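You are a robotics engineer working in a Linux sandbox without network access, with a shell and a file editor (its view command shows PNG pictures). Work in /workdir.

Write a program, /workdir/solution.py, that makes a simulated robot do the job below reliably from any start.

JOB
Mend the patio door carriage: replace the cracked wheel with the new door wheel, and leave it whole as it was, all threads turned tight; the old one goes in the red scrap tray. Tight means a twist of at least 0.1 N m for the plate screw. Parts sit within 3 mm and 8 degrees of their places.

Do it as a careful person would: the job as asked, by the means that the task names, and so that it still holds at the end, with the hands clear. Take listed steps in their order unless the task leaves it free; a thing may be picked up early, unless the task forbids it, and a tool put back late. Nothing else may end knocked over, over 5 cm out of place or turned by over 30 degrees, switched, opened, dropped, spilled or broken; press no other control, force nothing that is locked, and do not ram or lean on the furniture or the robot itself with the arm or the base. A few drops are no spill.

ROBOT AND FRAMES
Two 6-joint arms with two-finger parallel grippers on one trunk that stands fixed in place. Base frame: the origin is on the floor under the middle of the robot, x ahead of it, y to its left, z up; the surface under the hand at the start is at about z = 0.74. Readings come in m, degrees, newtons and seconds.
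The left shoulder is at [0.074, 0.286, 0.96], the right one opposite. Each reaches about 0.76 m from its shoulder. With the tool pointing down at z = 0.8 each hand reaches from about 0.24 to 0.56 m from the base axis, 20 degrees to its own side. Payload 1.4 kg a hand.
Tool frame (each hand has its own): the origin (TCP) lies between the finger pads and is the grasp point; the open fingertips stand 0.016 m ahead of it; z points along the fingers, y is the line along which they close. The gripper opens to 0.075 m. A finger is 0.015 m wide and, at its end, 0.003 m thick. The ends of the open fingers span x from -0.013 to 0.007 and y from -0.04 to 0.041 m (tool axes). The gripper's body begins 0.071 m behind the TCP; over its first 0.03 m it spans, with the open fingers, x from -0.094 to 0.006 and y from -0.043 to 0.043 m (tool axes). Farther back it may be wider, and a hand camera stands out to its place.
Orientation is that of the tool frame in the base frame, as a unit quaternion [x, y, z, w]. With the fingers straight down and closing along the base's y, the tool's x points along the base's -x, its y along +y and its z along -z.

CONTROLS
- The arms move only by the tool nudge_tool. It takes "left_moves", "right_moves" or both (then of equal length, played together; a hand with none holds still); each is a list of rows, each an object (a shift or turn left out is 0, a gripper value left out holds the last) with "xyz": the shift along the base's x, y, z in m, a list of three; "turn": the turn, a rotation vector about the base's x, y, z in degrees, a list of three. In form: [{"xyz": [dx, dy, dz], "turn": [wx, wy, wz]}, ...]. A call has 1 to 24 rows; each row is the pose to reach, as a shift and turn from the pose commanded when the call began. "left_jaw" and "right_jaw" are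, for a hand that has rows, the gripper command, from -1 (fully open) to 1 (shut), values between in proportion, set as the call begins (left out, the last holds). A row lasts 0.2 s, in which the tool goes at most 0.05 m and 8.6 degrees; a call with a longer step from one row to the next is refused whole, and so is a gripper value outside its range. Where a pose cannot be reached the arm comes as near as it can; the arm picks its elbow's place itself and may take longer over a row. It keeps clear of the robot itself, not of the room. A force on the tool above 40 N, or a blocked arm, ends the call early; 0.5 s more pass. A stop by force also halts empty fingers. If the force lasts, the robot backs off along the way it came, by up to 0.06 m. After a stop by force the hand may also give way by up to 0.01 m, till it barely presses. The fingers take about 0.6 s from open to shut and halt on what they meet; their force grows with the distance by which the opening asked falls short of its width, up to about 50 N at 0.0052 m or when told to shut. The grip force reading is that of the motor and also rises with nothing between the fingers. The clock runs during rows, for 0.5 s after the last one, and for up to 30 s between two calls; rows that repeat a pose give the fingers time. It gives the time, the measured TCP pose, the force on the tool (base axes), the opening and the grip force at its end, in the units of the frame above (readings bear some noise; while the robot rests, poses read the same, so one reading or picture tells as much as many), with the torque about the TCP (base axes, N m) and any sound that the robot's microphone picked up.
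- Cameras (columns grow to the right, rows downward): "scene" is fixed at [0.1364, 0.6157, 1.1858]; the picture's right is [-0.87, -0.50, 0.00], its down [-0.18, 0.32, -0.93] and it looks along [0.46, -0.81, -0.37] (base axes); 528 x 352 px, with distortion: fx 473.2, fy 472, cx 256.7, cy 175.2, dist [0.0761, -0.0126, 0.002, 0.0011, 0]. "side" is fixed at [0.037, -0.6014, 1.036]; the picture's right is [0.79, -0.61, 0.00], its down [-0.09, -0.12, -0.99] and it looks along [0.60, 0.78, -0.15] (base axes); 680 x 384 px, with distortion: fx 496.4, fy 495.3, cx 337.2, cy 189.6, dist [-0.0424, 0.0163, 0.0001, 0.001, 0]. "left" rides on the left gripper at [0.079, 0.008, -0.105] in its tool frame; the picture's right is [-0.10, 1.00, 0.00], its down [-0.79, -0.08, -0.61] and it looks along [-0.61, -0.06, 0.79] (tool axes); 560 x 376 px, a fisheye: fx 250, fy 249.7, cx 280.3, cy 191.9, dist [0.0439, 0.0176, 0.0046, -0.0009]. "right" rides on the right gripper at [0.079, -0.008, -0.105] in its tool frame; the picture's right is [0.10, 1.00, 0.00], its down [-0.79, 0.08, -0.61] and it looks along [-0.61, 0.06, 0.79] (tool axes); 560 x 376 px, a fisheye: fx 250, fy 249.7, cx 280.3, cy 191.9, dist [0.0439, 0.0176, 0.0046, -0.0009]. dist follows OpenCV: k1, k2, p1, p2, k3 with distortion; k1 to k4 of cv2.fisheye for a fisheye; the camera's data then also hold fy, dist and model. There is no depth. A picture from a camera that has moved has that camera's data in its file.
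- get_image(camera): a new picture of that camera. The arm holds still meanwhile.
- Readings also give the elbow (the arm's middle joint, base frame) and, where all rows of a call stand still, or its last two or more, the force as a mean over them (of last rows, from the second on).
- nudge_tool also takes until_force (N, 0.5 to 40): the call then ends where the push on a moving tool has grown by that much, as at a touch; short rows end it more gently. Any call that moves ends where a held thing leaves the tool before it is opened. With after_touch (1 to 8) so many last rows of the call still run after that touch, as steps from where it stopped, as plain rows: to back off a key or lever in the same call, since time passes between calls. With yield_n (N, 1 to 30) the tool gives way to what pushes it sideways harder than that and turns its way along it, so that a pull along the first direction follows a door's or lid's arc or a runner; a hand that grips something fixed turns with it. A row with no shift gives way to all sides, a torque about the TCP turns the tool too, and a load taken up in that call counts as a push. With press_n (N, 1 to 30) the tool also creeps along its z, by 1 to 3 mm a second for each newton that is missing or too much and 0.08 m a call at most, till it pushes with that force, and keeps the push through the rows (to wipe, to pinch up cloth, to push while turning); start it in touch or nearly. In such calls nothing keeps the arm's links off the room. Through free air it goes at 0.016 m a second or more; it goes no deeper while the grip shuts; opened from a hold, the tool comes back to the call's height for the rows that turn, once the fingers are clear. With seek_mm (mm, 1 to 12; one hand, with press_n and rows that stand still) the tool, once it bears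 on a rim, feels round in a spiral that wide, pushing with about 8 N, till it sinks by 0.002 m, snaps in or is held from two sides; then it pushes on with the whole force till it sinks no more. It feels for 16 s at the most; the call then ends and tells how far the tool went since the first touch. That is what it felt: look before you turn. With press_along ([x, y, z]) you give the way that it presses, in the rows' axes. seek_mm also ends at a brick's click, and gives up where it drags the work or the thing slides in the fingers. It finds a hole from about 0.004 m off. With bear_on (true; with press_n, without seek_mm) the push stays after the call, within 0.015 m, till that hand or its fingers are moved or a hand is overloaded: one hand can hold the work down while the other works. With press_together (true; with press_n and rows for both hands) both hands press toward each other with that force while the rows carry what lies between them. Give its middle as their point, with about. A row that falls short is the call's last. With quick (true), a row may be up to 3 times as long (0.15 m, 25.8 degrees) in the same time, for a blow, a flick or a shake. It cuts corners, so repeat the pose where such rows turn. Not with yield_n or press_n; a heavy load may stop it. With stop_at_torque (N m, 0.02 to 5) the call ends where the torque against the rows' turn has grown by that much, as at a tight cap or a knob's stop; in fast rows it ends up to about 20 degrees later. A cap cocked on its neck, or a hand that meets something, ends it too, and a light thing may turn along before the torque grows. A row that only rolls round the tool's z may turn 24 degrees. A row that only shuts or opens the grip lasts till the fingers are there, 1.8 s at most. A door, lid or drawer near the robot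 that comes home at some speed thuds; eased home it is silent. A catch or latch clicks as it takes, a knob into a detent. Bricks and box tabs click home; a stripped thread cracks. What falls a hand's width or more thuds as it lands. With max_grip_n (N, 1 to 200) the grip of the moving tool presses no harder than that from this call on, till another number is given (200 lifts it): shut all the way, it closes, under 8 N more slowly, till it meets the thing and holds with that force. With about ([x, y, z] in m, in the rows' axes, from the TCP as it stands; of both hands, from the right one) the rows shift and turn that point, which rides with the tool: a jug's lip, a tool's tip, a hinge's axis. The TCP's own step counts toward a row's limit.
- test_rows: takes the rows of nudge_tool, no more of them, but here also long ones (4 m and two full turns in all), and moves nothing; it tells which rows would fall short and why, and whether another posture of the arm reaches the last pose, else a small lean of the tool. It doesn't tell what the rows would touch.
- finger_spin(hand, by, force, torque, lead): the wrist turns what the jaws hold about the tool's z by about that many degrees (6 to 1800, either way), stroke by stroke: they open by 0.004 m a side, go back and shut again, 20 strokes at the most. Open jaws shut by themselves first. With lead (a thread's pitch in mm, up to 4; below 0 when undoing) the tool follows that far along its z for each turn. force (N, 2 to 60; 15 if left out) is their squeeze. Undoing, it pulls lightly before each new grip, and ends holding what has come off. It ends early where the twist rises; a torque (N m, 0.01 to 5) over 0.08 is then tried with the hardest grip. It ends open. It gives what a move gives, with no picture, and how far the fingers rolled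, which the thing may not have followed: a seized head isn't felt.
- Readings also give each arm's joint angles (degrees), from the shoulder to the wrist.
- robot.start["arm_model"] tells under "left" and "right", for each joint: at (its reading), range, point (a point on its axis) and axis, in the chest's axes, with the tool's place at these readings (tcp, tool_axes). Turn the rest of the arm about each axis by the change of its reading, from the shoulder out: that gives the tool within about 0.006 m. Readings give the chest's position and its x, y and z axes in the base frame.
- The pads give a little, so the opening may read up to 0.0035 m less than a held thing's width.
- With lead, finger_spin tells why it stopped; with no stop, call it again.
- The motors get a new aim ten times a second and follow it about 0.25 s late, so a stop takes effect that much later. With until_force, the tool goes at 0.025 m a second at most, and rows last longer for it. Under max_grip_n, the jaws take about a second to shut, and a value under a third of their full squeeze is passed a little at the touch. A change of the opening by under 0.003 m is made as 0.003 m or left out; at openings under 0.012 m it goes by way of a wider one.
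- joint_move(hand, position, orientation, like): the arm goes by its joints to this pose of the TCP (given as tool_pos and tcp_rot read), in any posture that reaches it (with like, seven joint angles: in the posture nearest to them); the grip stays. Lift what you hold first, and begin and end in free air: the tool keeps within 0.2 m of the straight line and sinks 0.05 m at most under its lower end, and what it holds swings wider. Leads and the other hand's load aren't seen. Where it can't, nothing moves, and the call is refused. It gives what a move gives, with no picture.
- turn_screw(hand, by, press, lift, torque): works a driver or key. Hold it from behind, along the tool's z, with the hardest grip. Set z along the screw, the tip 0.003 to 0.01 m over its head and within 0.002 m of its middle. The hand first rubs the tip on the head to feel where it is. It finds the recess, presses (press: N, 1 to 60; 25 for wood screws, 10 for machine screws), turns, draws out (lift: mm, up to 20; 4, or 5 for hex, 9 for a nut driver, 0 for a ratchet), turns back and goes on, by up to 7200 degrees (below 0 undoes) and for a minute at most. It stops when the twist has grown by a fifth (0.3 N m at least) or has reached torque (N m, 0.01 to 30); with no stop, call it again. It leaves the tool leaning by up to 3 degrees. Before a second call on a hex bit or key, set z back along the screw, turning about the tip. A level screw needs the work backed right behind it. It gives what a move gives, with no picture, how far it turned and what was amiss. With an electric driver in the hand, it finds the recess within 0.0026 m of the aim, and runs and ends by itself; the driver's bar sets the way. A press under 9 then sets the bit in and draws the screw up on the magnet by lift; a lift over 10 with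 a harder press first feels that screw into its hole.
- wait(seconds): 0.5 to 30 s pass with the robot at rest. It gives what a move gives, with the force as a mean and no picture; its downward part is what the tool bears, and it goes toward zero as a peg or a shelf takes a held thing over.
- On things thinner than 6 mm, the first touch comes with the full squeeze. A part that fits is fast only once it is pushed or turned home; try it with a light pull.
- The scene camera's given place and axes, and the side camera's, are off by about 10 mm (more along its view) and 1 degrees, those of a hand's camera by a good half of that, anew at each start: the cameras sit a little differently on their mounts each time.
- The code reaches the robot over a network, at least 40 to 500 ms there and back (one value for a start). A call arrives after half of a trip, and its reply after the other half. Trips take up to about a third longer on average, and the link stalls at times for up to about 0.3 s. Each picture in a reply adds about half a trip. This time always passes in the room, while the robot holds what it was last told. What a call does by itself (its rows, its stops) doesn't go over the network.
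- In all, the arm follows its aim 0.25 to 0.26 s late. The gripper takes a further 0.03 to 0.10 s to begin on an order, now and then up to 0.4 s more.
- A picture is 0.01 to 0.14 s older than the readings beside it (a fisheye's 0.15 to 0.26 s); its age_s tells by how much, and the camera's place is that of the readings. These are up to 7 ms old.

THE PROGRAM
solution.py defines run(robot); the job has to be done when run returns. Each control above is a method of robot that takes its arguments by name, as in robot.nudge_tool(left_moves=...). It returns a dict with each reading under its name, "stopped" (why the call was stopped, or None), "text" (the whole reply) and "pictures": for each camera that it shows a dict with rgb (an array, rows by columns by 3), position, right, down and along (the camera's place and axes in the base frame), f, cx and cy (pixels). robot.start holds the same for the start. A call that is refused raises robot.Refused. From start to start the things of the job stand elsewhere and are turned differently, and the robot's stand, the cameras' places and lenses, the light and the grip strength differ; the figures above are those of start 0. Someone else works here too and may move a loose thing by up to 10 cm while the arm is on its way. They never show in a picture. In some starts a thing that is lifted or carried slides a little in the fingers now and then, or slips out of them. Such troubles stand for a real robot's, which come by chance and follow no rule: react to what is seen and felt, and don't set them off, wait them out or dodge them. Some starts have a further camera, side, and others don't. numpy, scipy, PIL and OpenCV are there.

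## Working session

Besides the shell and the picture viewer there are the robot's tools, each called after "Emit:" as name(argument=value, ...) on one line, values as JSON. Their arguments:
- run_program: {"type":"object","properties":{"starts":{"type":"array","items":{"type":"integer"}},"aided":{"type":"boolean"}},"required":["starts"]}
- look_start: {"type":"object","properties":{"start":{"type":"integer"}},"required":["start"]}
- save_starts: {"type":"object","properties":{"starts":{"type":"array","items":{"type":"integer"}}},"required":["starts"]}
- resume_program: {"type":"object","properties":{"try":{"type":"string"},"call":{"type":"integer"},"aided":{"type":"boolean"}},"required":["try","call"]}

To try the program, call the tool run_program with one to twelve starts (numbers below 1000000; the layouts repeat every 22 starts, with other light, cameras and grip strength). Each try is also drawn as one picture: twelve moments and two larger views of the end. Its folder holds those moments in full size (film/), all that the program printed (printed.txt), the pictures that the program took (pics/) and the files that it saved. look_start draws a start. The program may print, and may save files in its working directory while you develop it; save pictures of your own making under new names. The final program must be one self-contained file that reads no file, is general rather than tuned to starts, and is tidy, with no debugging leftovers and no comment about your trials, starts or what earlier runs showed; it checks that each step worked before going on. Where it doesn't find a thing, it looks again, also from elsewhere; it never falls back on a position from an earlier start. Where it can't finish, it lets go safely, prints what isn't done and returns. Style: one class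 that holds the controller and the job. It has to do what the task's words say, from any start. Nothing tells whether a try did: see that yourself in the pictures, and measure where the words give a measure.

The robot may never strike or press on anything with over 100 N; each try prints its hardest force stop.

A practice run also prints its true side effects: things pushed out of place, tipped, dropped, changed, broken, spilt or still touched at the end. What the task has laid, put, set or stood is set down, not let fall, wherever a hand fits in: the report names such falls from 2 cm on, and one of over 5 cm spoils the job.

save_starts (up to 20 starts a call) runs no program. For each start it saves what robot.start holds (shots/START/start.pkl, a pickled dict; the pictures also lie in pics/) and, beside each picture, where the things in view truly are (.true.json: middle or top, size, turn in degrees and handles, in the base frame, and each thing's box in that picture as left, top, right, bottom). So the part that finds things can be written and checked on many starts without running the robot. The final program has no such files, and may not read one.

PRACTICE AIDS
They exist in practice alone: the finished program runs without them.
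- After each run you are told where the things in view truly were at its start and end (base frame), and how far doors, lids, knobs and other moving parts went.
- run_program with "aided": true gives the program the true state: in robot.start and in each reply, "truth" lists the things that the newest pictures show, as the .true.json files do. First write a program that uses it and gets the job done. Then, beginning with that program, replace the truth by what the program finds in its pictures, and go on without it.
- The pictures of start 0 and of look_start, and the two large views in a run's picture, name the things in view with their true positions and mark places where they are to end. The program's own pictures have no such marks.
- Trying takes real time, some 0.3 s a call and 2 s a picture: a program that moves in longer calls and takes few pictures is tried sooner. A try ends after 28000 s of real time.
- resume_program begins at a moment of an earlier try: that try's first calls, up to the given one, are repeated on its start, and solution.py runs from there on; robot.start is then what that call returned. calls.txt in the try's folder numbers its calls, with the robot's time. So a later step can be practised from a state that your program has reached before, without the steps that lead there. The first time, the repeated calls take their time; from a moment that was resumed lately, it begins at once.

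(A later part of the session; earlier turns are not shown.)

```bash
cd /workdir; cat src/c_arm.py src/d_shapes.py
```

```text
# ---------------------------------------------------------------- arms

def make_arm(start, hand):
    """The chain of an arm's six joints, in the base frame, from the robot's own description."""
    model = start["arm_model"][hand]
    chest = pose(start["chest position"])
    chest[:3, :3] = np.array(start["chest axes"]).T
    used = [k for k, axis in enumerate(model["axis"]) if any(axis)]
    tool = pose(model["tcp"], Rotation.from_matrix(np.array(model["tool_axes"]).T).as_rotvec())
    return {"points": apply(chest, model["point"])[used], "axes": unit(np.array(model["axis"])[used] @ chest[:3, :3].T),
            "home": np.radians(model["at"])[used], "range": np.radians(model["range"])[used], "tool": chest @ tool,
            "used": used}


def forward(arm, angles):
    """The tool's pose at these joint angles, its Jacobian, and a point on each joint's axis."""
    carry, axes, points = np.eye(4), [], []
    for point, axis, turn in zip(arm["points"], arm["axes"], angles - arm["home"]):
        axes.append(carry[:3, :3] @ axis)
        points.append(apply(carry, point))
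        carry = carry @ twist(np.concatenate([np.zeros(3), axis * turn]), point)
    tool, axes, points = carry @ arm["tool"], np.array(axes), np.array(points)
    return tool, np.hstack([np.cross(axes, tool[:3, 3] - points), axes]).T, points


def solve(arm, goal, near=None):
    """Joint angles for a tool pose or the nearest one, and the least room in degrees that a joint has left (below 0: none)."""
    angles = arm["home"].copy() if near is None else near
    low, high = arm["range"].T.copy()
    low[2] = max(low[2], 19 * DEG)
    for _ in range(25 if near is None else 8):
        tool, jacobian, _ = forward(arm, angles)
        error = gap(goal, tool)
        for _ in range(2):
            change = np.linalg.solve(jacobian.T @ jacobian + 1e-6 * np.eye(6), jacobian.T @ error)
            jacobian = jacobian * ~((angles <= low) & (change < 0) | (angles >= high) & (change > 0))
        if norm(change) < 1e-5:
            break
        angles = (angles + change * min(1.0, 0.5 / np.abs(change).max())).clip(low, high)
    room = np.minimum(angles - low, high - angles) * (1, 1, 0.5, 1, 1, 1)
    return angles, room.min() / DEG - norm(error) / MM



# ---------------------------------------------------------------- the things, measured in m
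# Each frame lies under its thing's middle. The carriage's has y along the plate and the wheels toward -x.

BENCH = 0.74
PINS = [(-0.006, y) for y in (-0.04, 0.04)]
SCREWS = [(0.0, y) for y in (-0.094, 0.094)]
WHEEL_SEAT, SPACER_SEAT, PLATE_SEAT, PIN_TOP = 0.0157, 0.0315, 0.0382, 0.045
HEAD_TOP, RECESS, THREAD = 0.05, 0.0027, 0.004
BLOCK_TOP, BLOCK_FLOOR, TRAY_FLOOR, BAR_TRAVEL = 0.07, 0.006, 0.004, 0.005

STAND = box(-0.044, 0.042, -0.1279, 0.1279, 0, 0.0069) + box(-0.0319, 0.0295, -0.1141, 0.1141, 0.0069, 0.0137)
STAND += [piece for x in (-0.0371, 0.035) for y in (-0.1211, 0.1211)
          for piece in disc(x, y, 0.0069, 0.009, 0.0025, "t", 8)]
STAND += box(0.08, 0.1106, -0.1001, -0.0199, 0, 0.0128)
BODY = [piece for ends in ((-0.1053, -0.0831), (0.0831, 0.1053))
        for piece in box(-0.0231, 0.0231, *ends, 0.0137, 0.0379, "ts")]
BODY += box(0.0192, 0.0231, -0.0831, 0.0831, 0.0137, 0.037, "t") + [circle(*xy, 0.0379, 0.0029, 10) for xy in SCREWS]
BODY += [piece for xy in PINS for piece in disc(*xy, 0.0137, 0.0428, 0.006, "s")]
PLATE = box(-0.0231, 0.0231, -0.1052, 0.1052, 0, 0.0066, "tb") + [circle(*xy, 0.0066, 0.0063) for xy in PINS]
PLATE += box(-0.0056, 0.0056, -0.0245, 0.0245, 0.0066, 0.018, "tb")
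PLATE += [piece for xy in SCREWS for piece in disc(*xy, 0.0066, 0.016, 0.0055, "")]
WHEEL = disc(0, 0, 0.0012, 0.0148, 0.022, "tb", 40) + [circle(0, 0, 0.0148, 0.006, 14)]
SPACER = disc(0, 0, 0, 0.0058, 0.012, "tb", 32)
BLOCK = box(-0.035, 0.035, -0.0525, 0.0525, 0, BLOCK_TOP) + [circle(0, 0, BLOCK_TOP, 0.0054, 14)]
TRAY = box(-0.048, 0.048, -0.06, 0.06, 0, 0.027)[1:] + box(-0.048, 0.048, -0.06, 0.06, 0, TRAY_FLOOR, "")
TRAY += [box(*wall, 0, 0.027, "")[0] for wall in ((-0.048, -0.044, -0.06, 0.06), (0.044, 0.048, -0.06, 0.06),
                                                  (-0.048, 0.048, -0.06, -0.056), (-0.048, 0.048, 0.056, 0.06))]
BOARD = [(-0.05, -0.21, 0.002), (-0.05, 0.21, 0.002), (0.1, 0.21, 0.265), (0.1, -0.21, 0.265)]
LEAFLET = outline(BOARD, step=8 * MM) + [solid(BOARD + [(0.14, y, 0) for y in (-0.21, 0.21)])]


def driver_shape(bar=None):
    """The driver, with its tip at the origin and the bar's red end toward -x; bar is the bar's shift along x."""
    corners = [disc(x, y, 0.118, 0.22, 0.006, "s", step=5 * MM) for x in (-0.015, 0.015) for y in (-0.015, 0.015)]
    out = [corner[1] for corner in corners] + [solid(np.vstack([corner[0]["corners"] for corner in corners]))]
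    for side in (-1, 1):
        out += [line((side * 0.0195, -0.012, z), (side * 0.0195, 0.012, z)) for z in (0.1135, 0.2193)]
        out += [line((-0.012, side * 0.0195, z), (0.012, side * 0.0195, z)) for z in (0.1135, 0.2193)]
        out += outline([(x, side * 0.0213, z) for x, z, _ in rectangle(-0.013, 0.013, 0.1263, 0.1903, 0)])
    out += disc(0, 0, 0.095, 0.1135, 0.0143, "s") + disc(0, 0, 0.012, 0.086, 0.0033, "s")
    out += disc(0, 0, 0, 0.012, 0.002, "")
    if bar is not None:
        out += box(bar - 0.0252, bar + 0.0252, -0.004, 0.004, 0.0985, 0.1066, step=3 * MM, trim=0.5 * MM)
    return out


# How each kind of thing looks from above: its colour, the height where that shows, and its half sizes or radius.
# For what gets carried: its width between the fingers, the height of their tips, the squeeze and its weight in N.
KINDS = {
    "stand": {"shape": STAND, "colour": "blue", "top": 0.01, "half": (0.043, 0.128)},
    "body": {"shape": BODY},
    "block": {"shape": BLOCK, "colour": "yellow", "top": 0.05, "half": (0.04, 0.055)},
    "tray": {"shape": TRAY, "colour": "red", "top": 0.016, "half": (0.05, 0.062)},
    "leaflet": {"shape": LEAFLET, "colour": "white", "top": 0.0, "half": (0.05, 0.22)},
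    "driver": {"shape": driver_shape(), "width": 0.042, "squeeze": 200, "weight": 3.1},
    "plate": {"shape": PLATE, "colour": "white", "top": 0.006, "half": (0.023, 0.105),
              "width": 0.051, "tips": 0.008, "squeeze": 40, "weight": 2.7},
    "new wheel": {"shape": WHEEL, "colour": "white", "top": 0.012, "half": (0.023,),
                  "width": 0.043, "tips": 0.003, "squeeze": 25, "weight": 0.2},
    "cracked wheel": {"shape": WHEEL, "colour": "yellow", "top": 0.012, "half": (0.023,),
                      "width": 0.043, "tips": 0.003, "squeeze": 25, "weight": 0.2},
    "spacer": {"shape": SPACER, "colour": "yellow", "top": 0.005, "half": (0.013,),
               "width": 0.023, "tips": 0.001, "squeeze": 20, "weight": 0.1},
    "good wheel": {"shape": WHEEL},
    "other spacer": {"shape": SPACER},
}


def finger_outline(width):
    """The edges of both fingers that their own camera sees, in the tool's frame."""
    back = np.array([(5.25, 3.3, 15), (5.3, 4.6, 8), (5.5, 6.45, -4), (5.65, 9.45, -16), (5.8, 15.35, -30),
                     (6.0, 20.2, -42), (6.1, 24.9, -54)]) * MM
    face = np.array([(-3.3, 0, 15.5), (-12.8, 0.33, 8), (-22.8, 0.52, -4), (-33.1, 1.35, -15)]) * MM
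    tip = np.array([(5.25, 0.4, 16), (5.25, 2.6, 16)]) * MM
    out = []
    for side in (-1, 1):
        for corners, step in ((back, 2 * MM), (face, 3 * MM), (tip, 0.4 * MM)):
            corners = (corners + (0, width / 2, 0)) * (1, side, 1)
            out += [line(a, b, step, 0) for a, b in zip(corners, corners[1:])]
    return out


@lru_cache(maxsize=None)
def gripper_solids(millimetres):
    """The gripper's fingers, at an opening of so many mm, and its body, in the tool's frame."""
    sections = np.array([(-4, 3.4, 16), (-14, 4.6, 8), (-34, 9.5, -16), (-66, 22, -46), (-94, 26, -66)]) * MM
    out = [solid([(x, side * (millimetres * MM / 2 + y), z) for far, thick, z in pair
                  for x in (far, 0.006) for y in (0, thick)])
           for side in (-1, 1) for pair in zip(sections, sections[1:])]
    return out + box(-0.09, 0.008, -0.05, 0.05, -0.09, -0.06, "") + box(-0.075, -0.013, -0.03, 0.03, -0.25, -0.09, "")


@lru_cache(maxsize=None)
def gripper_points(millimetres):
    """Points all over the gripper and its camera, and how much room each of them wants."""
    pieces = gripper_solids(millimetres) + box(0.075, 0.1, -0.02, 0.02, -0.128, -0.103, "")
    points = np.vstack([outer_points(pieces), line((0, 0, -0.125), (0.075, 0, -0.115), 0.01)["edges"][:, :3]])
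    return points, np.minimum(0.08 * (0.016 - points[:, 2]), 0.008)


# ---------------------------------------------------------------- colours, and first guesses of where things are

CELL = 4 * MM


def bench_grid(height, cell=CELL):
    axes = np.arange(0.2, 0.85, cell), np.arange(-0.6, 0.4, cell), [BENCH + height]
    return np.stack(np.meshgrid(*axes, indexing="ij"), -1)[:, :, 0]


def colours(view, points):
    """How much, from 0 to 1, the view shows each colour at these points. The bench is taken to be grey."""
    if "grey" not in view:
        spots = bench_grid(0, 0.02)[2:-8, 7:-7]
        spots = spots[in_sight(view, spots)]
        view["grey"] = np.median(sample(view["image"], project(view, spots)), 0) if len(spots) > 40 else 110
    r, g, b = np.moveaxis(np.log((sample(view["image"], project(view, points)) + 8) / (view["grey"] + 8)), -1, 0)
    signs = {"blue": b - r - 0.28, "red": r - g - 0.55, "green": g - np.maximum(r, b) - 0.25,
             "yellow": np.minimum(r - b - 0.32, 0.55 - r + g), "white": np.minimum(g - 0.3, 0.32 - np.abs(r - b)),
             "grey": np.minimum(0.2 - np.abs(r - b), 0.7 - np.abs(g))}
    return {name: (0.5 + 5 * sign).clip(0, 1) for name, sign in signs.items()}


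def guesses(view, kind, count=3):
    """The upright poses at which the view shows most of the kind's colour, with little of it round about."""
    grid = bench_grid(kind["top"])
    seen = in_sight(view, grid).astype(np.float32)
    colour = (colours(view, grid)[kind["colour"]] * seen).astype(np.float32)
    reach = int(norm(np.array(kind["half"])) / CELL) + 6
    x, y = np.mgrid[-reach:reach + 1, -reach:reach + 1] * CELL
    yaws = np.arange(-90, 90, 10) * DEG if len(kind["half"]) == 2 else [0.0]
    scores = []
    for yaw in yaws:
        along = np.abs([x * np.cos(yaw) + y * np.sin(yaw), y * np.cos(yaw) - x * np.sin(yaw)])
        beyond = (np.array([np.hypot(x, y)] if len(yaws) == 1 else along).T - kind["half"]).max(-1).T
        shares = []
        for zone in (beyond < 0, (beyond > 0.004) & (beyond < 0.02)):
            zone = (zone / zone.sum()).astype(np.float32)
            sums = [cv2.filter2D(layer, -1, zone, borderType=cv2.BORDER_CONSTANT) for layer in (colour, seen)]
            shares.append(sums[0] / np.maximum(sums[1], 0.7))
        scores.append(shares[0] - shares[1])
    best, out = np.max(scores, 0), []
    while len(out) < count and best.max() > 0.12:
        i, j = np.unravel_index(best.argmax(), best.shape)
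        out.append(standing((*grid[i, j, :2], BENCH), yaws[np.argmax([score[i, j] for score in scores])]))
        best[norm(grid - grid[i, j]) < 1.5 * min(kind["half"])] = 0
    return out
```

```bash
cd /workdir; cat src/e_control.py
```

```text
# ---------------------------------------------------------------- the controller and the job

HANDS = {"left": 1, "right": -1}
OPEN = 0.075
STIFFNESS = np.array([80.0, 80, 80, 10, 10, 10])
SWINGS = np.linspace(1, 0, 11) * (-1) ** np.arange(11)
WIGGLE = np.array([0.6, 0.7, -1.0, 1.2, 1.2, 1.5]) * DEG
# What is learnt about each arm: joint zeros, shift and turn of its foot, sag per joint, the camera's seat
# on the gripper, and a passing rest that fades as the arm moves on.
ZEROS, FOOT, SAG, SEAT, REST = slice(0, 6), slice(6, 12), slice(12, 16), slice(16, 22), slice(22, 28)
REST_DOUBT = spread(0.8, 0.2)
FIRST_DOUBT = np.diag(np.concatenate([
    (np.array([1.2, 1.2, 1.2, 2.5, 2.5, 3.5]) * DEG) ** 2, np.diag(spread((35, 35, 12), (0.8, 0.8, 3))),
    (np.array([0.12, 0.15, 0.5, 0.5]) * DEG) ** 2, np.diag(spread(5, 0.4)), np.diag(REST_DOUBT)]))
# High poses from which the bench is searched: x, y to the hand's own side, yaw to the other side, and pitch.
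LOOKOUTS = [(0.36, 0.13, 0, 26), (0.34, 0.13, 0, 0), (0.42, 0.0, 25, 30), (0.35, 0.3, -10, 22), (0.48, 0.1, 5, 28),
            (0.33, -0.03, 45, 10), (0.3, 0.3, -20, 0)]
# Ways to hold a flat thing, as hand and pitch, the best first.
FINE_WAYS = [("right", pitch * DEG) for pitch in (10, 16, 22)]
ALL_WAYS = [(hand, pitch * DEG) for pitch in (14, 24, 32, 38, 44, 50) for hand in ("right", "left")]
ON_BENCH = spread((5, 5, 0.01), (0.01, 0.01, 4))
# Where a part that doesn't drop over its pin is tried in turn.
SEARCH = np.array([(0, 0), (0, 0), (-1.8, 0), (0, 1.8), (1.8, 0), (0, -1.8), (-2, -2), (-2, 2), (2, 2), (2, -2)]) * MM
DRIVER_GRIP = (-0.006, 0, 0.164)
UNDO, TIGHTEN = 1, -1


def pinch(name, pitch):
    """The tool's pose, in a flat thing's frame, with the fingertips low on both its sides."""
    return hand_pose((-0.005 * np.cos(2 * pitch), 0, KINDS[name]["tips"]), 0, pitch) @ pose((-0.0055, 0, -0.016))


def bar_pinch(way, back):
    """The tool's pose, in the driver's frame, with one finger on the bar's end and the other on the handle."""
    slant = pose(rotvec=(0, 0, way * 18 * DEG))
    return hand_pose((0, 0.008, 0.1042), -90 * DEG, 100 * DEG) @ slant @ pose((0, 0, -back))


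class Trouble(Exception):
    """A step went wrong; another go may mend it. lost names a thing that has to be found anew."""

    def __init__(self, what, lost=None):
        super().__init__(what)
        self.lost = lost


class Unfinished(Exception):
    """A step could not be done."""


class CarriageMender:
    def __init__(self, robot):
        self.robot = robot
        self.arms = {hand: make_arm(robot.start, hand) for hand in HANDS}
        self.state, self.angles, self.things = {}, {}, {}
        self.note(robot.start)
        self.sent = {hand: self.reading(hand) for hand in HANDS}
        self.bias = {hand: np.zeros(6) for hand in HANDS}
        self.load = {hand: 0.0 for hand in HANDS}
        self.mount = {hand: inv(self.arms[hand]["tool"]) @ make_view(robot.start["pictures"][hand])["read"]
                      for hand in HANDS}
        self.learnt = {hand: np.zeros(len(FIRST_DOUBT)) for hand in HANDS}
        self.doubt = {hand: FIRST_DOUBT.copy() for hand in HANDS}
        self.last_angles = {hand: self.arms[hand]["home"] for hand in HANDS}
        self.bare = np.zeros(bench_grid(0, 0.01).shape[:2], bool)
        self.pin, self.screw_rise = None, [0.0, 0.0]

    # ------------------------------------------------------------ where the hands truly are

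    def reading(self, hand):
        return pose(self.state[hand + "_tool_pos"], Rotation.from_quat(self.state[hand + "_tcp_rot"]).as_rotvec())

    def width(self, hand):
        return self.state[hand + "_width"]

    def true_tool(self, hand, angles, learnt=None):
        """The tool's true pose at these joint readings."""
        learnt = self.learnt[hand] if learnt is None else learnt
        arm = self.arms[hand]
        tool, jacobian, points = forward(arm, angles)
        weights = ((2, points[1:3].mean(0), 1.4), (3, points[2:4].mean(0), 1.0), (4, points[3], 0.4),
                   (6, apply(tool, (-0.04, 0, -0.12)), 1.0), (6, tool[:3, 3], self.load[hand] / 9.8))
        torques = np.zeros(6)
        for count, centre, mass in weights:
            lever = centre - points[:count]
            torques[:count] += 9.8 * mass * (lever[:, 0] * jacobian[4, :count] - lever[:, 1] * jacobian[3, :count])
        bent = angles + learnt[ZEROS]
        bent[1:5] += learnt[SAG] * (torques[1:5] - (9, 4.5, 0, 0))
        return moved(twist(learnt[FOOT], arm["points"][0]) @ forward(arm, bent)[0], learnt[REST])

    def seat(self, hand, learnt=None):
        """The camera's true pose in the tool's frame."""
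        return moved(self.mount[hand], (self.learnt[hand] if learnt is None else learnt)[SEAT])

    def tool(self, hand):
        return self.true_tool(hand, self.angles[hand])

    def posture(self, hand, goal):
        """The joint readings at which the tool truly stands at the goal, and the room that the joints have left."""
        wanted, angles = goal, None
        for _ in range(4):
            angles = solve(self.arms[hand], wanted, angles)[0]
            wanted = moved(forward(self.arms[hand], angles)[0], gap(goal, self.true_tool(hand, angles)))
        return solve(self.arms[hand], wanted, angles)

    def room(self, hand, *goals):
        return min(self.posture(hand, goal)[1] for goal in goals)

    def learn(self, hand, slopes, expected, step, doubt):
        """Takes in a measured twist that depends, by these slopes, on what is learnt."""
        gain = self.doubt[hand] @ slopes.T @ np.linalg.inv(expected)
        self.learnt[hand] = self.learnt[hand] + gain @ step
        self.doubt[hand] = self.doubt[hand] - gain @ (expected - doubt) @ gain.T

    # ------------------------------------------------------------ where the things are
    # A thing's pose "at" is given in the frame of what carries it, "by": a hand, another thing, or None.

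    def add(self, name, at, by=None):
        self.things[name] = dict(KINDS[name], at=at, by=by)

    def frame(self, by):
        return np.eye(4) if by is None else self.tool(by) if by in HANDS else self.where(by)

    def where(self, name):
        return self.frame(self.things[name]["by"]) @ self.things[name]["at"]

    def put(self, name, at, by):
        """Notes that a thing stands at this pose of the base frame, and what carries it."""
        self.things[name].update(at=inv(self.frame(by)) @ at, by=by)

    def held(self, hand):
        return next((name for name, thing in self.things.items() if thing["by"] == hand), None)

    def family(self, name):
        """A thing and all that rides on it."""
        return [name] + [each for child, thing in self.things.items() if thing["by"] == name
                         for each in self.family(child)]

    def whole_shape(self, name):
        back = inv(self.where(name))
        return [piece for each in self.family(name) for piece in placed(self.things[each]["shape"], back @ self.where(each))]

    # ------------------------------------------------------------ seeing

    def snap(self, hand):
        """A view from the hand's camera at rest, posed by what is learnt so far."""
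        for _ in range(3):
            view = make_view(self.robot.get_image(camera=hand)["pictures"][hand])
            read = view["read"] @ inv(self.mount[hand])
            if norm(gap(read, self.reading(hand))[:3]) < 2.5 * MM:
                break
            self.pause(0.5)
        self.angles[hand] = solve(self.arms[hand], read)[0]
        view["hand"], view["angles"] = hand, self.angles[hand]
        view["grippers"] = [(gripper_solids(round(self.width(each) / MM)), inv(self.tool(hand)) @ self.tool(each),
                             (1.5 if each == hand else 10) * MM) for each in HANDS]
        keep = np.exp(-norm(view["angles"] - self.last_angles[hand]) / (40 * DEG) - 0.05)
        fade = np.ones(len(FIRST_DOUBT))
        fade[REST] = keep
        self.learnt[hand] = self.learnt[hand] * fade
        self.doubt[hand] = self.doubt[hand] * np.outer(fade, fade)
        self.doubt[hand][REST, REST] += (1 - keep ** 2) * REST_DOUBT
        self.last_angles[hand] = view["angles"]
        self.pose_view(view)
        log_view(self, view)
        return view

    def pose_view(self, view, but=None):
        """Sets the view's pose, and lets the grippers and all known things, but one and its riders, screen it."""
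        view["tool"] = self.true_tool(view["hand"], view["angles"])
        view["pose"] = view["tool"] @ self.seat(view["hand"])
        view["screens"] = [(shape, view["tool"] @ at, margin) for shape, at, margin in view["grippers"]]
        view["screens"] += [(thing["shape"], self.where(name), -0.25 * MM) for name, thing in self.things.items()
                            if name not in (self.family(but) if but else ())]

    def view_slopes(self, view, pivot):
        """How a thing seems to move in the view, as a twist about the pivot, with what is learnt."""
        hand, slopes, here = view["hand"], [], pose(pivot)
        for nudge in 1e-6 * np.eye(len(FIRST_DOUBT)):
            learnt = self.learnt[hand] + nudge
            camera = self.true_tool(hand, view["angles"], learnt) @ self.seat(hand, learnt)
            slopes.append(gap(camera @ inv(view["pose"]) @ here, here) / -1e-6)
        return np.array(slopes).T

    def find_seat(self, view, hand):
        """Learns how the camera sits on its gripper from the outline of the fingers."""
        own = dict(view, pose=self.seat(hand), screens=[])
        slopes = -np.eye(len(FIRST_DOUBT))[SEAT]
        expected = slopes @ self.doubt[hand] @ slopes.T
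        found = search([own], finger_outline(self.width(hand)), np.eye(4), expected, own["pose"][:3, 3], 4000, 8)
        log("seat", hand, round(found["share"], 2), fmt(found["step"]))
        if found["share"] > 0.55:
            self.learn(hand, slopes, expected, found["step"], found["doubt"])
        return found["share"] > 0.55

    def sight(self, view, name, own_doubt=None, near=None):
        """Finds a thing where it is thought to be, or near another pose, and tells whether it is there.

        What the thing's own doubt doesn't account for corrects the view and what is learnt about the arm.
        """
        hand, at, shape = view["hand"], self.where(name), self.whole_shape(name)
        self.pose_view(view, name)
        pivot = at[:3, 3]
        slopes = self.view_slopes(view, pivot)
        own_doubt = np.zeros((6, 6)) if own_doubt is None else own_doubt
        expected = slopes @ self.doubt[hand] @ slopes.T + own_doubt
        found = fit([view], shape, at, expected, pivot, None if near is None else gap(near, at), (3, 2.5, 2, 1.5, 1.5))
        if near is None and (found["share"] < 0.6 or np.trace(expected[:3, :3]) > (3 * MM) ** 2):
            found = max(found, search([view], shape, at, expected * 2, pivot), key=lambda each: each["share"])
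        good = found["share"] > 0.42 and found["count"] > (15 if own_doubt.any() else 40)
        log("sight", hand, name, round(found["share"], 2), int(found["count"]), fmt(found["step"]), round(found["surprise"], 1))
        if good:
            if found["step"] @ np.linalg.solve(expected, found["step"]) > 30 and not own_doubt.any():
                jump = np.linalg.solve(slopes[:, REST], found["step"])
                self.doubt[hand][REST, REST] += np.outer(jump, jump) + REST_DOUBT
                expected = slopes @ self.doubt[hand] @ slopes.T
            found = fit([view], shape, at, expected / 3, pivot, found["step"], (1.5, 1.5))
            self.learn(hand, slopes, expected, found["step"], found["doubt"] * 3)
            self.put(name, moved(at, own_doubt @ np.linalg.solve(expected, found["step"])), self.things[name]["by"])
        self.pose_view(view)
        return good

    def refine(self, view, name, doubt, pivot=None, widen=(1,)):
        """Finds a thing in a view whose pose is trusted, and tells whether it is there."""
        at, shape, best = self.where(name), self.whole_shape(name), None
        self.pose_view(view, name)
        for factor in widen:
            found = search([view], shape, at, doubt * factor ** 2, pivot, 500 * factor)
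            best = found if best is None or found["share"] > best["share"] + 0.08 else best
            if best["share"] > 0.65:
                break
        good = best["share"] > 0.42 and best["count"] > 15
        log("refine", name, round(best["share"], 2), int(best["count"]), fmt(best["step"]), factor)
        if good:
            self.put(name, best["at"], self.things[name]["by"])
        self.pose_view(view)
        return good

    def look(self, hand):
        """A view that is set right by the carriage, as far as it shows that."""
        view = self.snap(hand)
        self.pose_view(view, "stand")
        if len(visible_edges(view, self.whole_shape("stand"), self.where("stand"))[0]) > 90:
            view["sighted"] = self.sight(view, "stand")
        self.pose_view(view)
        return view

    def find_body(self, view):
        """The carriage has a little play in its stand."""
        self.pose_view(view, "body")
        found = fit([view], self.whole_shape("body"), self.where("body"), spread((0.5, 0.5, 0.01), (0.01, 0.01, 0.2)),
                    reaches=(2, 1.5, 1.5))
        log("body", round(found["share"], 2), int(found["count"]), fmt(gap(found["at"], self.where("stand"))))
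        if found["share"] > 0.42 and found["count"] > 40 and norm(gap(found["at"], self.where("stand"))[:3]) < 2.5 * MM:
            self.put("body", found["at"], "stand")
        self.pose_view(view)

    def find_held(self, view):
        """Finds how a thing sits in the hand whose camera took the view: it can slide and turn between the pads."""
        name = self.held(view["hand"])
        self.pose_view(view)
        axes = np.kron(np.eye(2), view["tool"][:3, :3])
        doubt = axes @ spread((1.2, 0.5, 1.0), (0.3, 1.0, 0.4)) @ axes.T
        return self.refine(view, name, doubt, view["tool"][:3, 3], (1, 5))

    def spot(self, views, name):
        """Searches all of the views for a thing. Returns the pose at which it seems to stand, or None."""
        shape, best, most = self.whole_shape(name), None, 0.0
        doubt = spread((12, 12, 15), (3, 3, 5)) if name == "stand" else spread((7, 7, 2), (0.5, 0.5, 6))
        doubt[1, 1] *= 16 if name == "leaflet" else 1
        for view in views:
            self.pose_view(view, name)
            starts = guesses(view, KINDS[name])
            starts += [at @ standing((0, 0, 0), 90 * DEG) for at in starts[:1] if name in ("tray", "block")]
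            for found in (search([view], shape, at, doubt) for at in starts):
                part = found["count"] / max(1, len(visible_edges(dict(view, screens=[]), shape, found["at"])[0]))
                merit = found["share"] * np.sqrt(part) * found["count"] / (found["count"] + 15)
                log("spot", name, round(found["share"], 2), int(found["count"]), round(merit, 2), found["at"][:3, 3], round(heading(found["at"]) / DEG))
                if found["share"] > 0.5 and merit > max(most, 0.3):
                    best, most = found["at"], merit
            if most > 0.55:
                break
        return best

    def lookouts(self, hand):
        """Goes from one look-out to the next."""
        self.make_way(hand)
        for x, y, yaw, pitch in LOOKOUTS:
            self.travel(hand, hand_pose((x, y * HANDS[hand], 1.04), -yaw * HANDS[hand] * DEG, pitch * DEG))
            yield

    def find(self, name, hand="right", views=()):
        """Finds a thing anywhere on the bench: in the given views, or else from the look-outs."""
        for some in chain([views], ([self.look(hand)] for _ in self.lookouts(hand))):
            seems = self.spot(some, name)
            if seems is not None:
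                self.put(name, upright(seems, BENCH), None)
                return
        raise Unfinished(f"the {name} is nowhere to be seen")

    # ------------------------------------------------------------ moving

    def note(self, reply):
        """Takes in a reply. The joint readings tell a tool's turn better than its own reading does."""
        self.state = reply
        for hand, arm in self.arms.items():
            angles = np.radians(reply[hand + "_joint angles"])[arm["used"]]
            tool, jacobian, _ = forward(arm, angles)
            error = gap(self.reading(hand), tool) * (1, 1, 1, 0.25, 0.25, 0.25)
            self.angles[hand] = angles + np.linalg.solve(jacobian.T @ jacobian + 1e-6 * np.eye(6), jacobian.T @ error)

    def pause(self, seconds):
        self.note(self.robot.wait(seconds=seconds))

    def command(self, hand, angles):
        """The pose to ask for so that the soft joints come to these angles under their load."""
        give = forward(self.arms[hand], angles)[1][2] / STIFFNESS
        return forward(self.arms[hand], angles + self.bias[hand] + self.load[hand] * give)[0]

    def play(self, hand, poses, **options):
        """Sends poses, one a row, and leaves out those just out of reach. Returns why the arm stopped early, or None."""
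        while poses:
            steps = [gap(each, self.sent[hand]) for each in poses[:24]]
            if norm(steps[0][:3]) > 0.05 or norm(steps[0][3:]) > 8.5 * DEG:
                return "out of reach"
            rows = [{"xyz": step[:3].tolist(), "turn": np.degrees(step[3:]).tolist()} for step in steps]
            self.note(self.robot.nudge_tool(**{hand + "_moves": rows}, **options))
            short = re.search(r"out of reach.*?row (\d+)", self.state["text"])
            self.sent[hand] = self.command(hand, self.angles[hand]) if short else poses[len(rows) - 1]
            poses = poses[max(int(short[1]), 1) if short else len(rows):]
            log_play(self, hand, rows, options)
            if self.state["stopped"]:
                self.sent = {each: self.reading(each) for each in HANDS}
                return self.state["stopped"]
        return None

    def move(self, hand, *goals, stride=0.035, load=None, wiggle=0.0):
        """Takes the tool along straight lines through true poses, and returns the joint angles that it aimed at.

        load is the weight that the hand is to bear from now on; below 0 it presses down. A wiggle shakes every
        joint less and less at the end, so that friction leaves none of them off its aim.
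        """
        self.load[hand] = self.load[hand] if load is None else load
        rows = [self.sent[hand]]
        for goal in goals:
            angles = self.posture(hand, goal)[0]
            start, step = rows[-1], gap(self.command(hand, angles), rows[-1])
            count = int(np.ceil(1.3 * max(norm(step[:3]) / stride, norm(step[3:]) / (6 * DEG), 1e-6)))
            parts = np.arange(1, count + 1) / count
            rows += [moved(start, step * part) for part in parts - 0.3 * np.sin(2 * np.pi * parts) / (2 * np.pi)]
        rows += [self.command(hand, angles + wiggle * WIGGLE * part) for part in SWINGS] if wiggle else []
        stopped = self.play(hand, rows[1:] + rows[-1:])
        name = self.held(hand)
        if name and self.width(hand) < KINDS[name]["width"] - 8 * MM:
            self.release(hand, None)
            raise Trouble(f"the {name} slipped out of the fingers", name)
        if stopped:
            raise Trouble(f"the arm stopped early: {stopped}")
        return angles

    def settle(self, hand, *goals, wiggle=0.8):
        """Moves in free air and comes to rest as exactly as it can."""
        angles = self.move(hand, *goals, wiggle=wiggle)
        self.bias[hand] = self.bias[hand] + 0.5 * (angles - self.angles[hand]).clip(-2 * DEG, 2 * DEG)

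    def align(self, hand, goal, point=(0, 0, 0), within=0.7 * MM):
        """Settles the tool till a point of it is, seen from above, where the goal has it."""
        for _ in range(6):
            miss = apply(self.tool(hand), point) - apply(goal, point)
            log("   align", np.round(miss / MM, 1))
            if norm(miss * (1, 1, 0.4)) < within:
                return
            self.settle(hand, goal)

    def sink(self, hand, goal, stride=0.006):
        """Goes down to a goal without shaking, and makes up for what friction holds the joints back."""
        aim = goal
        for _ in range(3):
            self.move(hand, aim, stride=stride)
            lag = gap(goal, self.tool(hand))
            log("   sink", fmt(lag))
            if lag[2] > -MM or norm(gap(aim, goal)[:3]) > 6 * MM:
                return
            aim = moved(aim, 0.7 * lag)

    def clearance(self, hand, goal, width, but=None):
        """How far the hand, its forearm and its load would stay from the bench and all things but one."""
        points, wants = gripper_points(round(width / MM))
        wrist = apply(goal, (-0.044, 0, -0.24))
        forearm = wrist + np.arange(0, 0.25, 0.03)[:, None] * unit(self.arms[hand]["points"][1] - wrist)
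        points, wants = np.vstack([apply(goal, points), forearm]), np.append(wants, np.full(len(forearm), 0.05))
        name = self.held(hand)
        if name and name != but:
            load = apply(goal @ self.things[name]["at"], outer_points(self.things[name]["shape"]))
            points, wants = np.vstack([points, load]), np.append(wants, np.zeros(len(load)))
        gaps = [distance(points, thing["shape"], self.where(each)) for each, thing in self.things.items()
                if each not in (name, but)]
        return (np.min(gaps + [points[:, 2] - BENCH], 0) - wants).min()

    def within_reach(self, hand, goal):
        """The goal, drawn toward the shoulder if the arm is too short for it."""
        inward = unit((self.arms[hand]["points"][0] - goal[:3, 3]) * (1, 1, 0))
        for _ in range(8):
            if self.room(hand, goal) > 0:
                break
            goal = pose(0.008 * inward) @ goal
        return goal

    def travel(self, hand, goal, exactly=False):
        """Goes up, across and down to the goal, as low as what is in the way allows."""
        here, routes = self.tool(hand), []
        for lift in (0, 0.02, 0.04, 0.07, 0.1, 0.14, 0.19, 0.25):
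            top = min(max(here[2, 3], goal[2, 3]) + lift, 1.1)
            a, b = (self.within_reach(hand, raised(end, top - end[2, 3])) for end in (here, goal))
            parts = np.linspace(0, 1, 3 + int(norm(gap(b, a)[:3]) / 0.02))
            least = min(self.clearance(hand, moved(a, gap(b, a) * part), self.width(hand)) for part in parts)
            routes.append((least, [a, b, goal]))
            if least > 0.014:
                break
        least, route = max(routes, key=lambda each: each[0])
        log("travel", hand, goal[:3, 3], "lift", lift, "least", round(least / MM))
        route = [end for end, after in zip(route, route[1:]) if min(norm(gap(end, each)) for each in (here, after)) > MM]
        (self.settle if exactly else self.move)(hand, *route, goal)

    def make_way(self, hand):
        """Parks the other hand to its own side."""
        other = next(each for each in HANDS if each != hand)
        rest = hand_pose((0.29, 0.34 * HANDS[other], 1.03), -15 * DEG * HANDS[other], 15 * DEG)
        if norm(gap(rest, self.tool(other))[:3]) > 0.06:
            self.travel(other, rest)

    def grip(self, hand, width, force=200):
        """Sets the jaws to an opening, or with 0 shuts them with this force. Returns the opening."""
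        rows = [self.sent[hand]] * (3 if width else 7)
        self.play(hand, rows, max_grip_n=force, **{hand + "_jaw": float(1 - 2 * min(width, OPEN) / OPEN)})
        return self.width(hand)

    def release(self, hand, by, spare=0.014):
        """Opens the hand. What it held is carried by something else from now on."""
        name = self.held(hand)
        self.put(name, self.where(name), by)
        self.load[hand] = 0.0
        self.grip(hand, KINDS[name]["width"] + spare)
```

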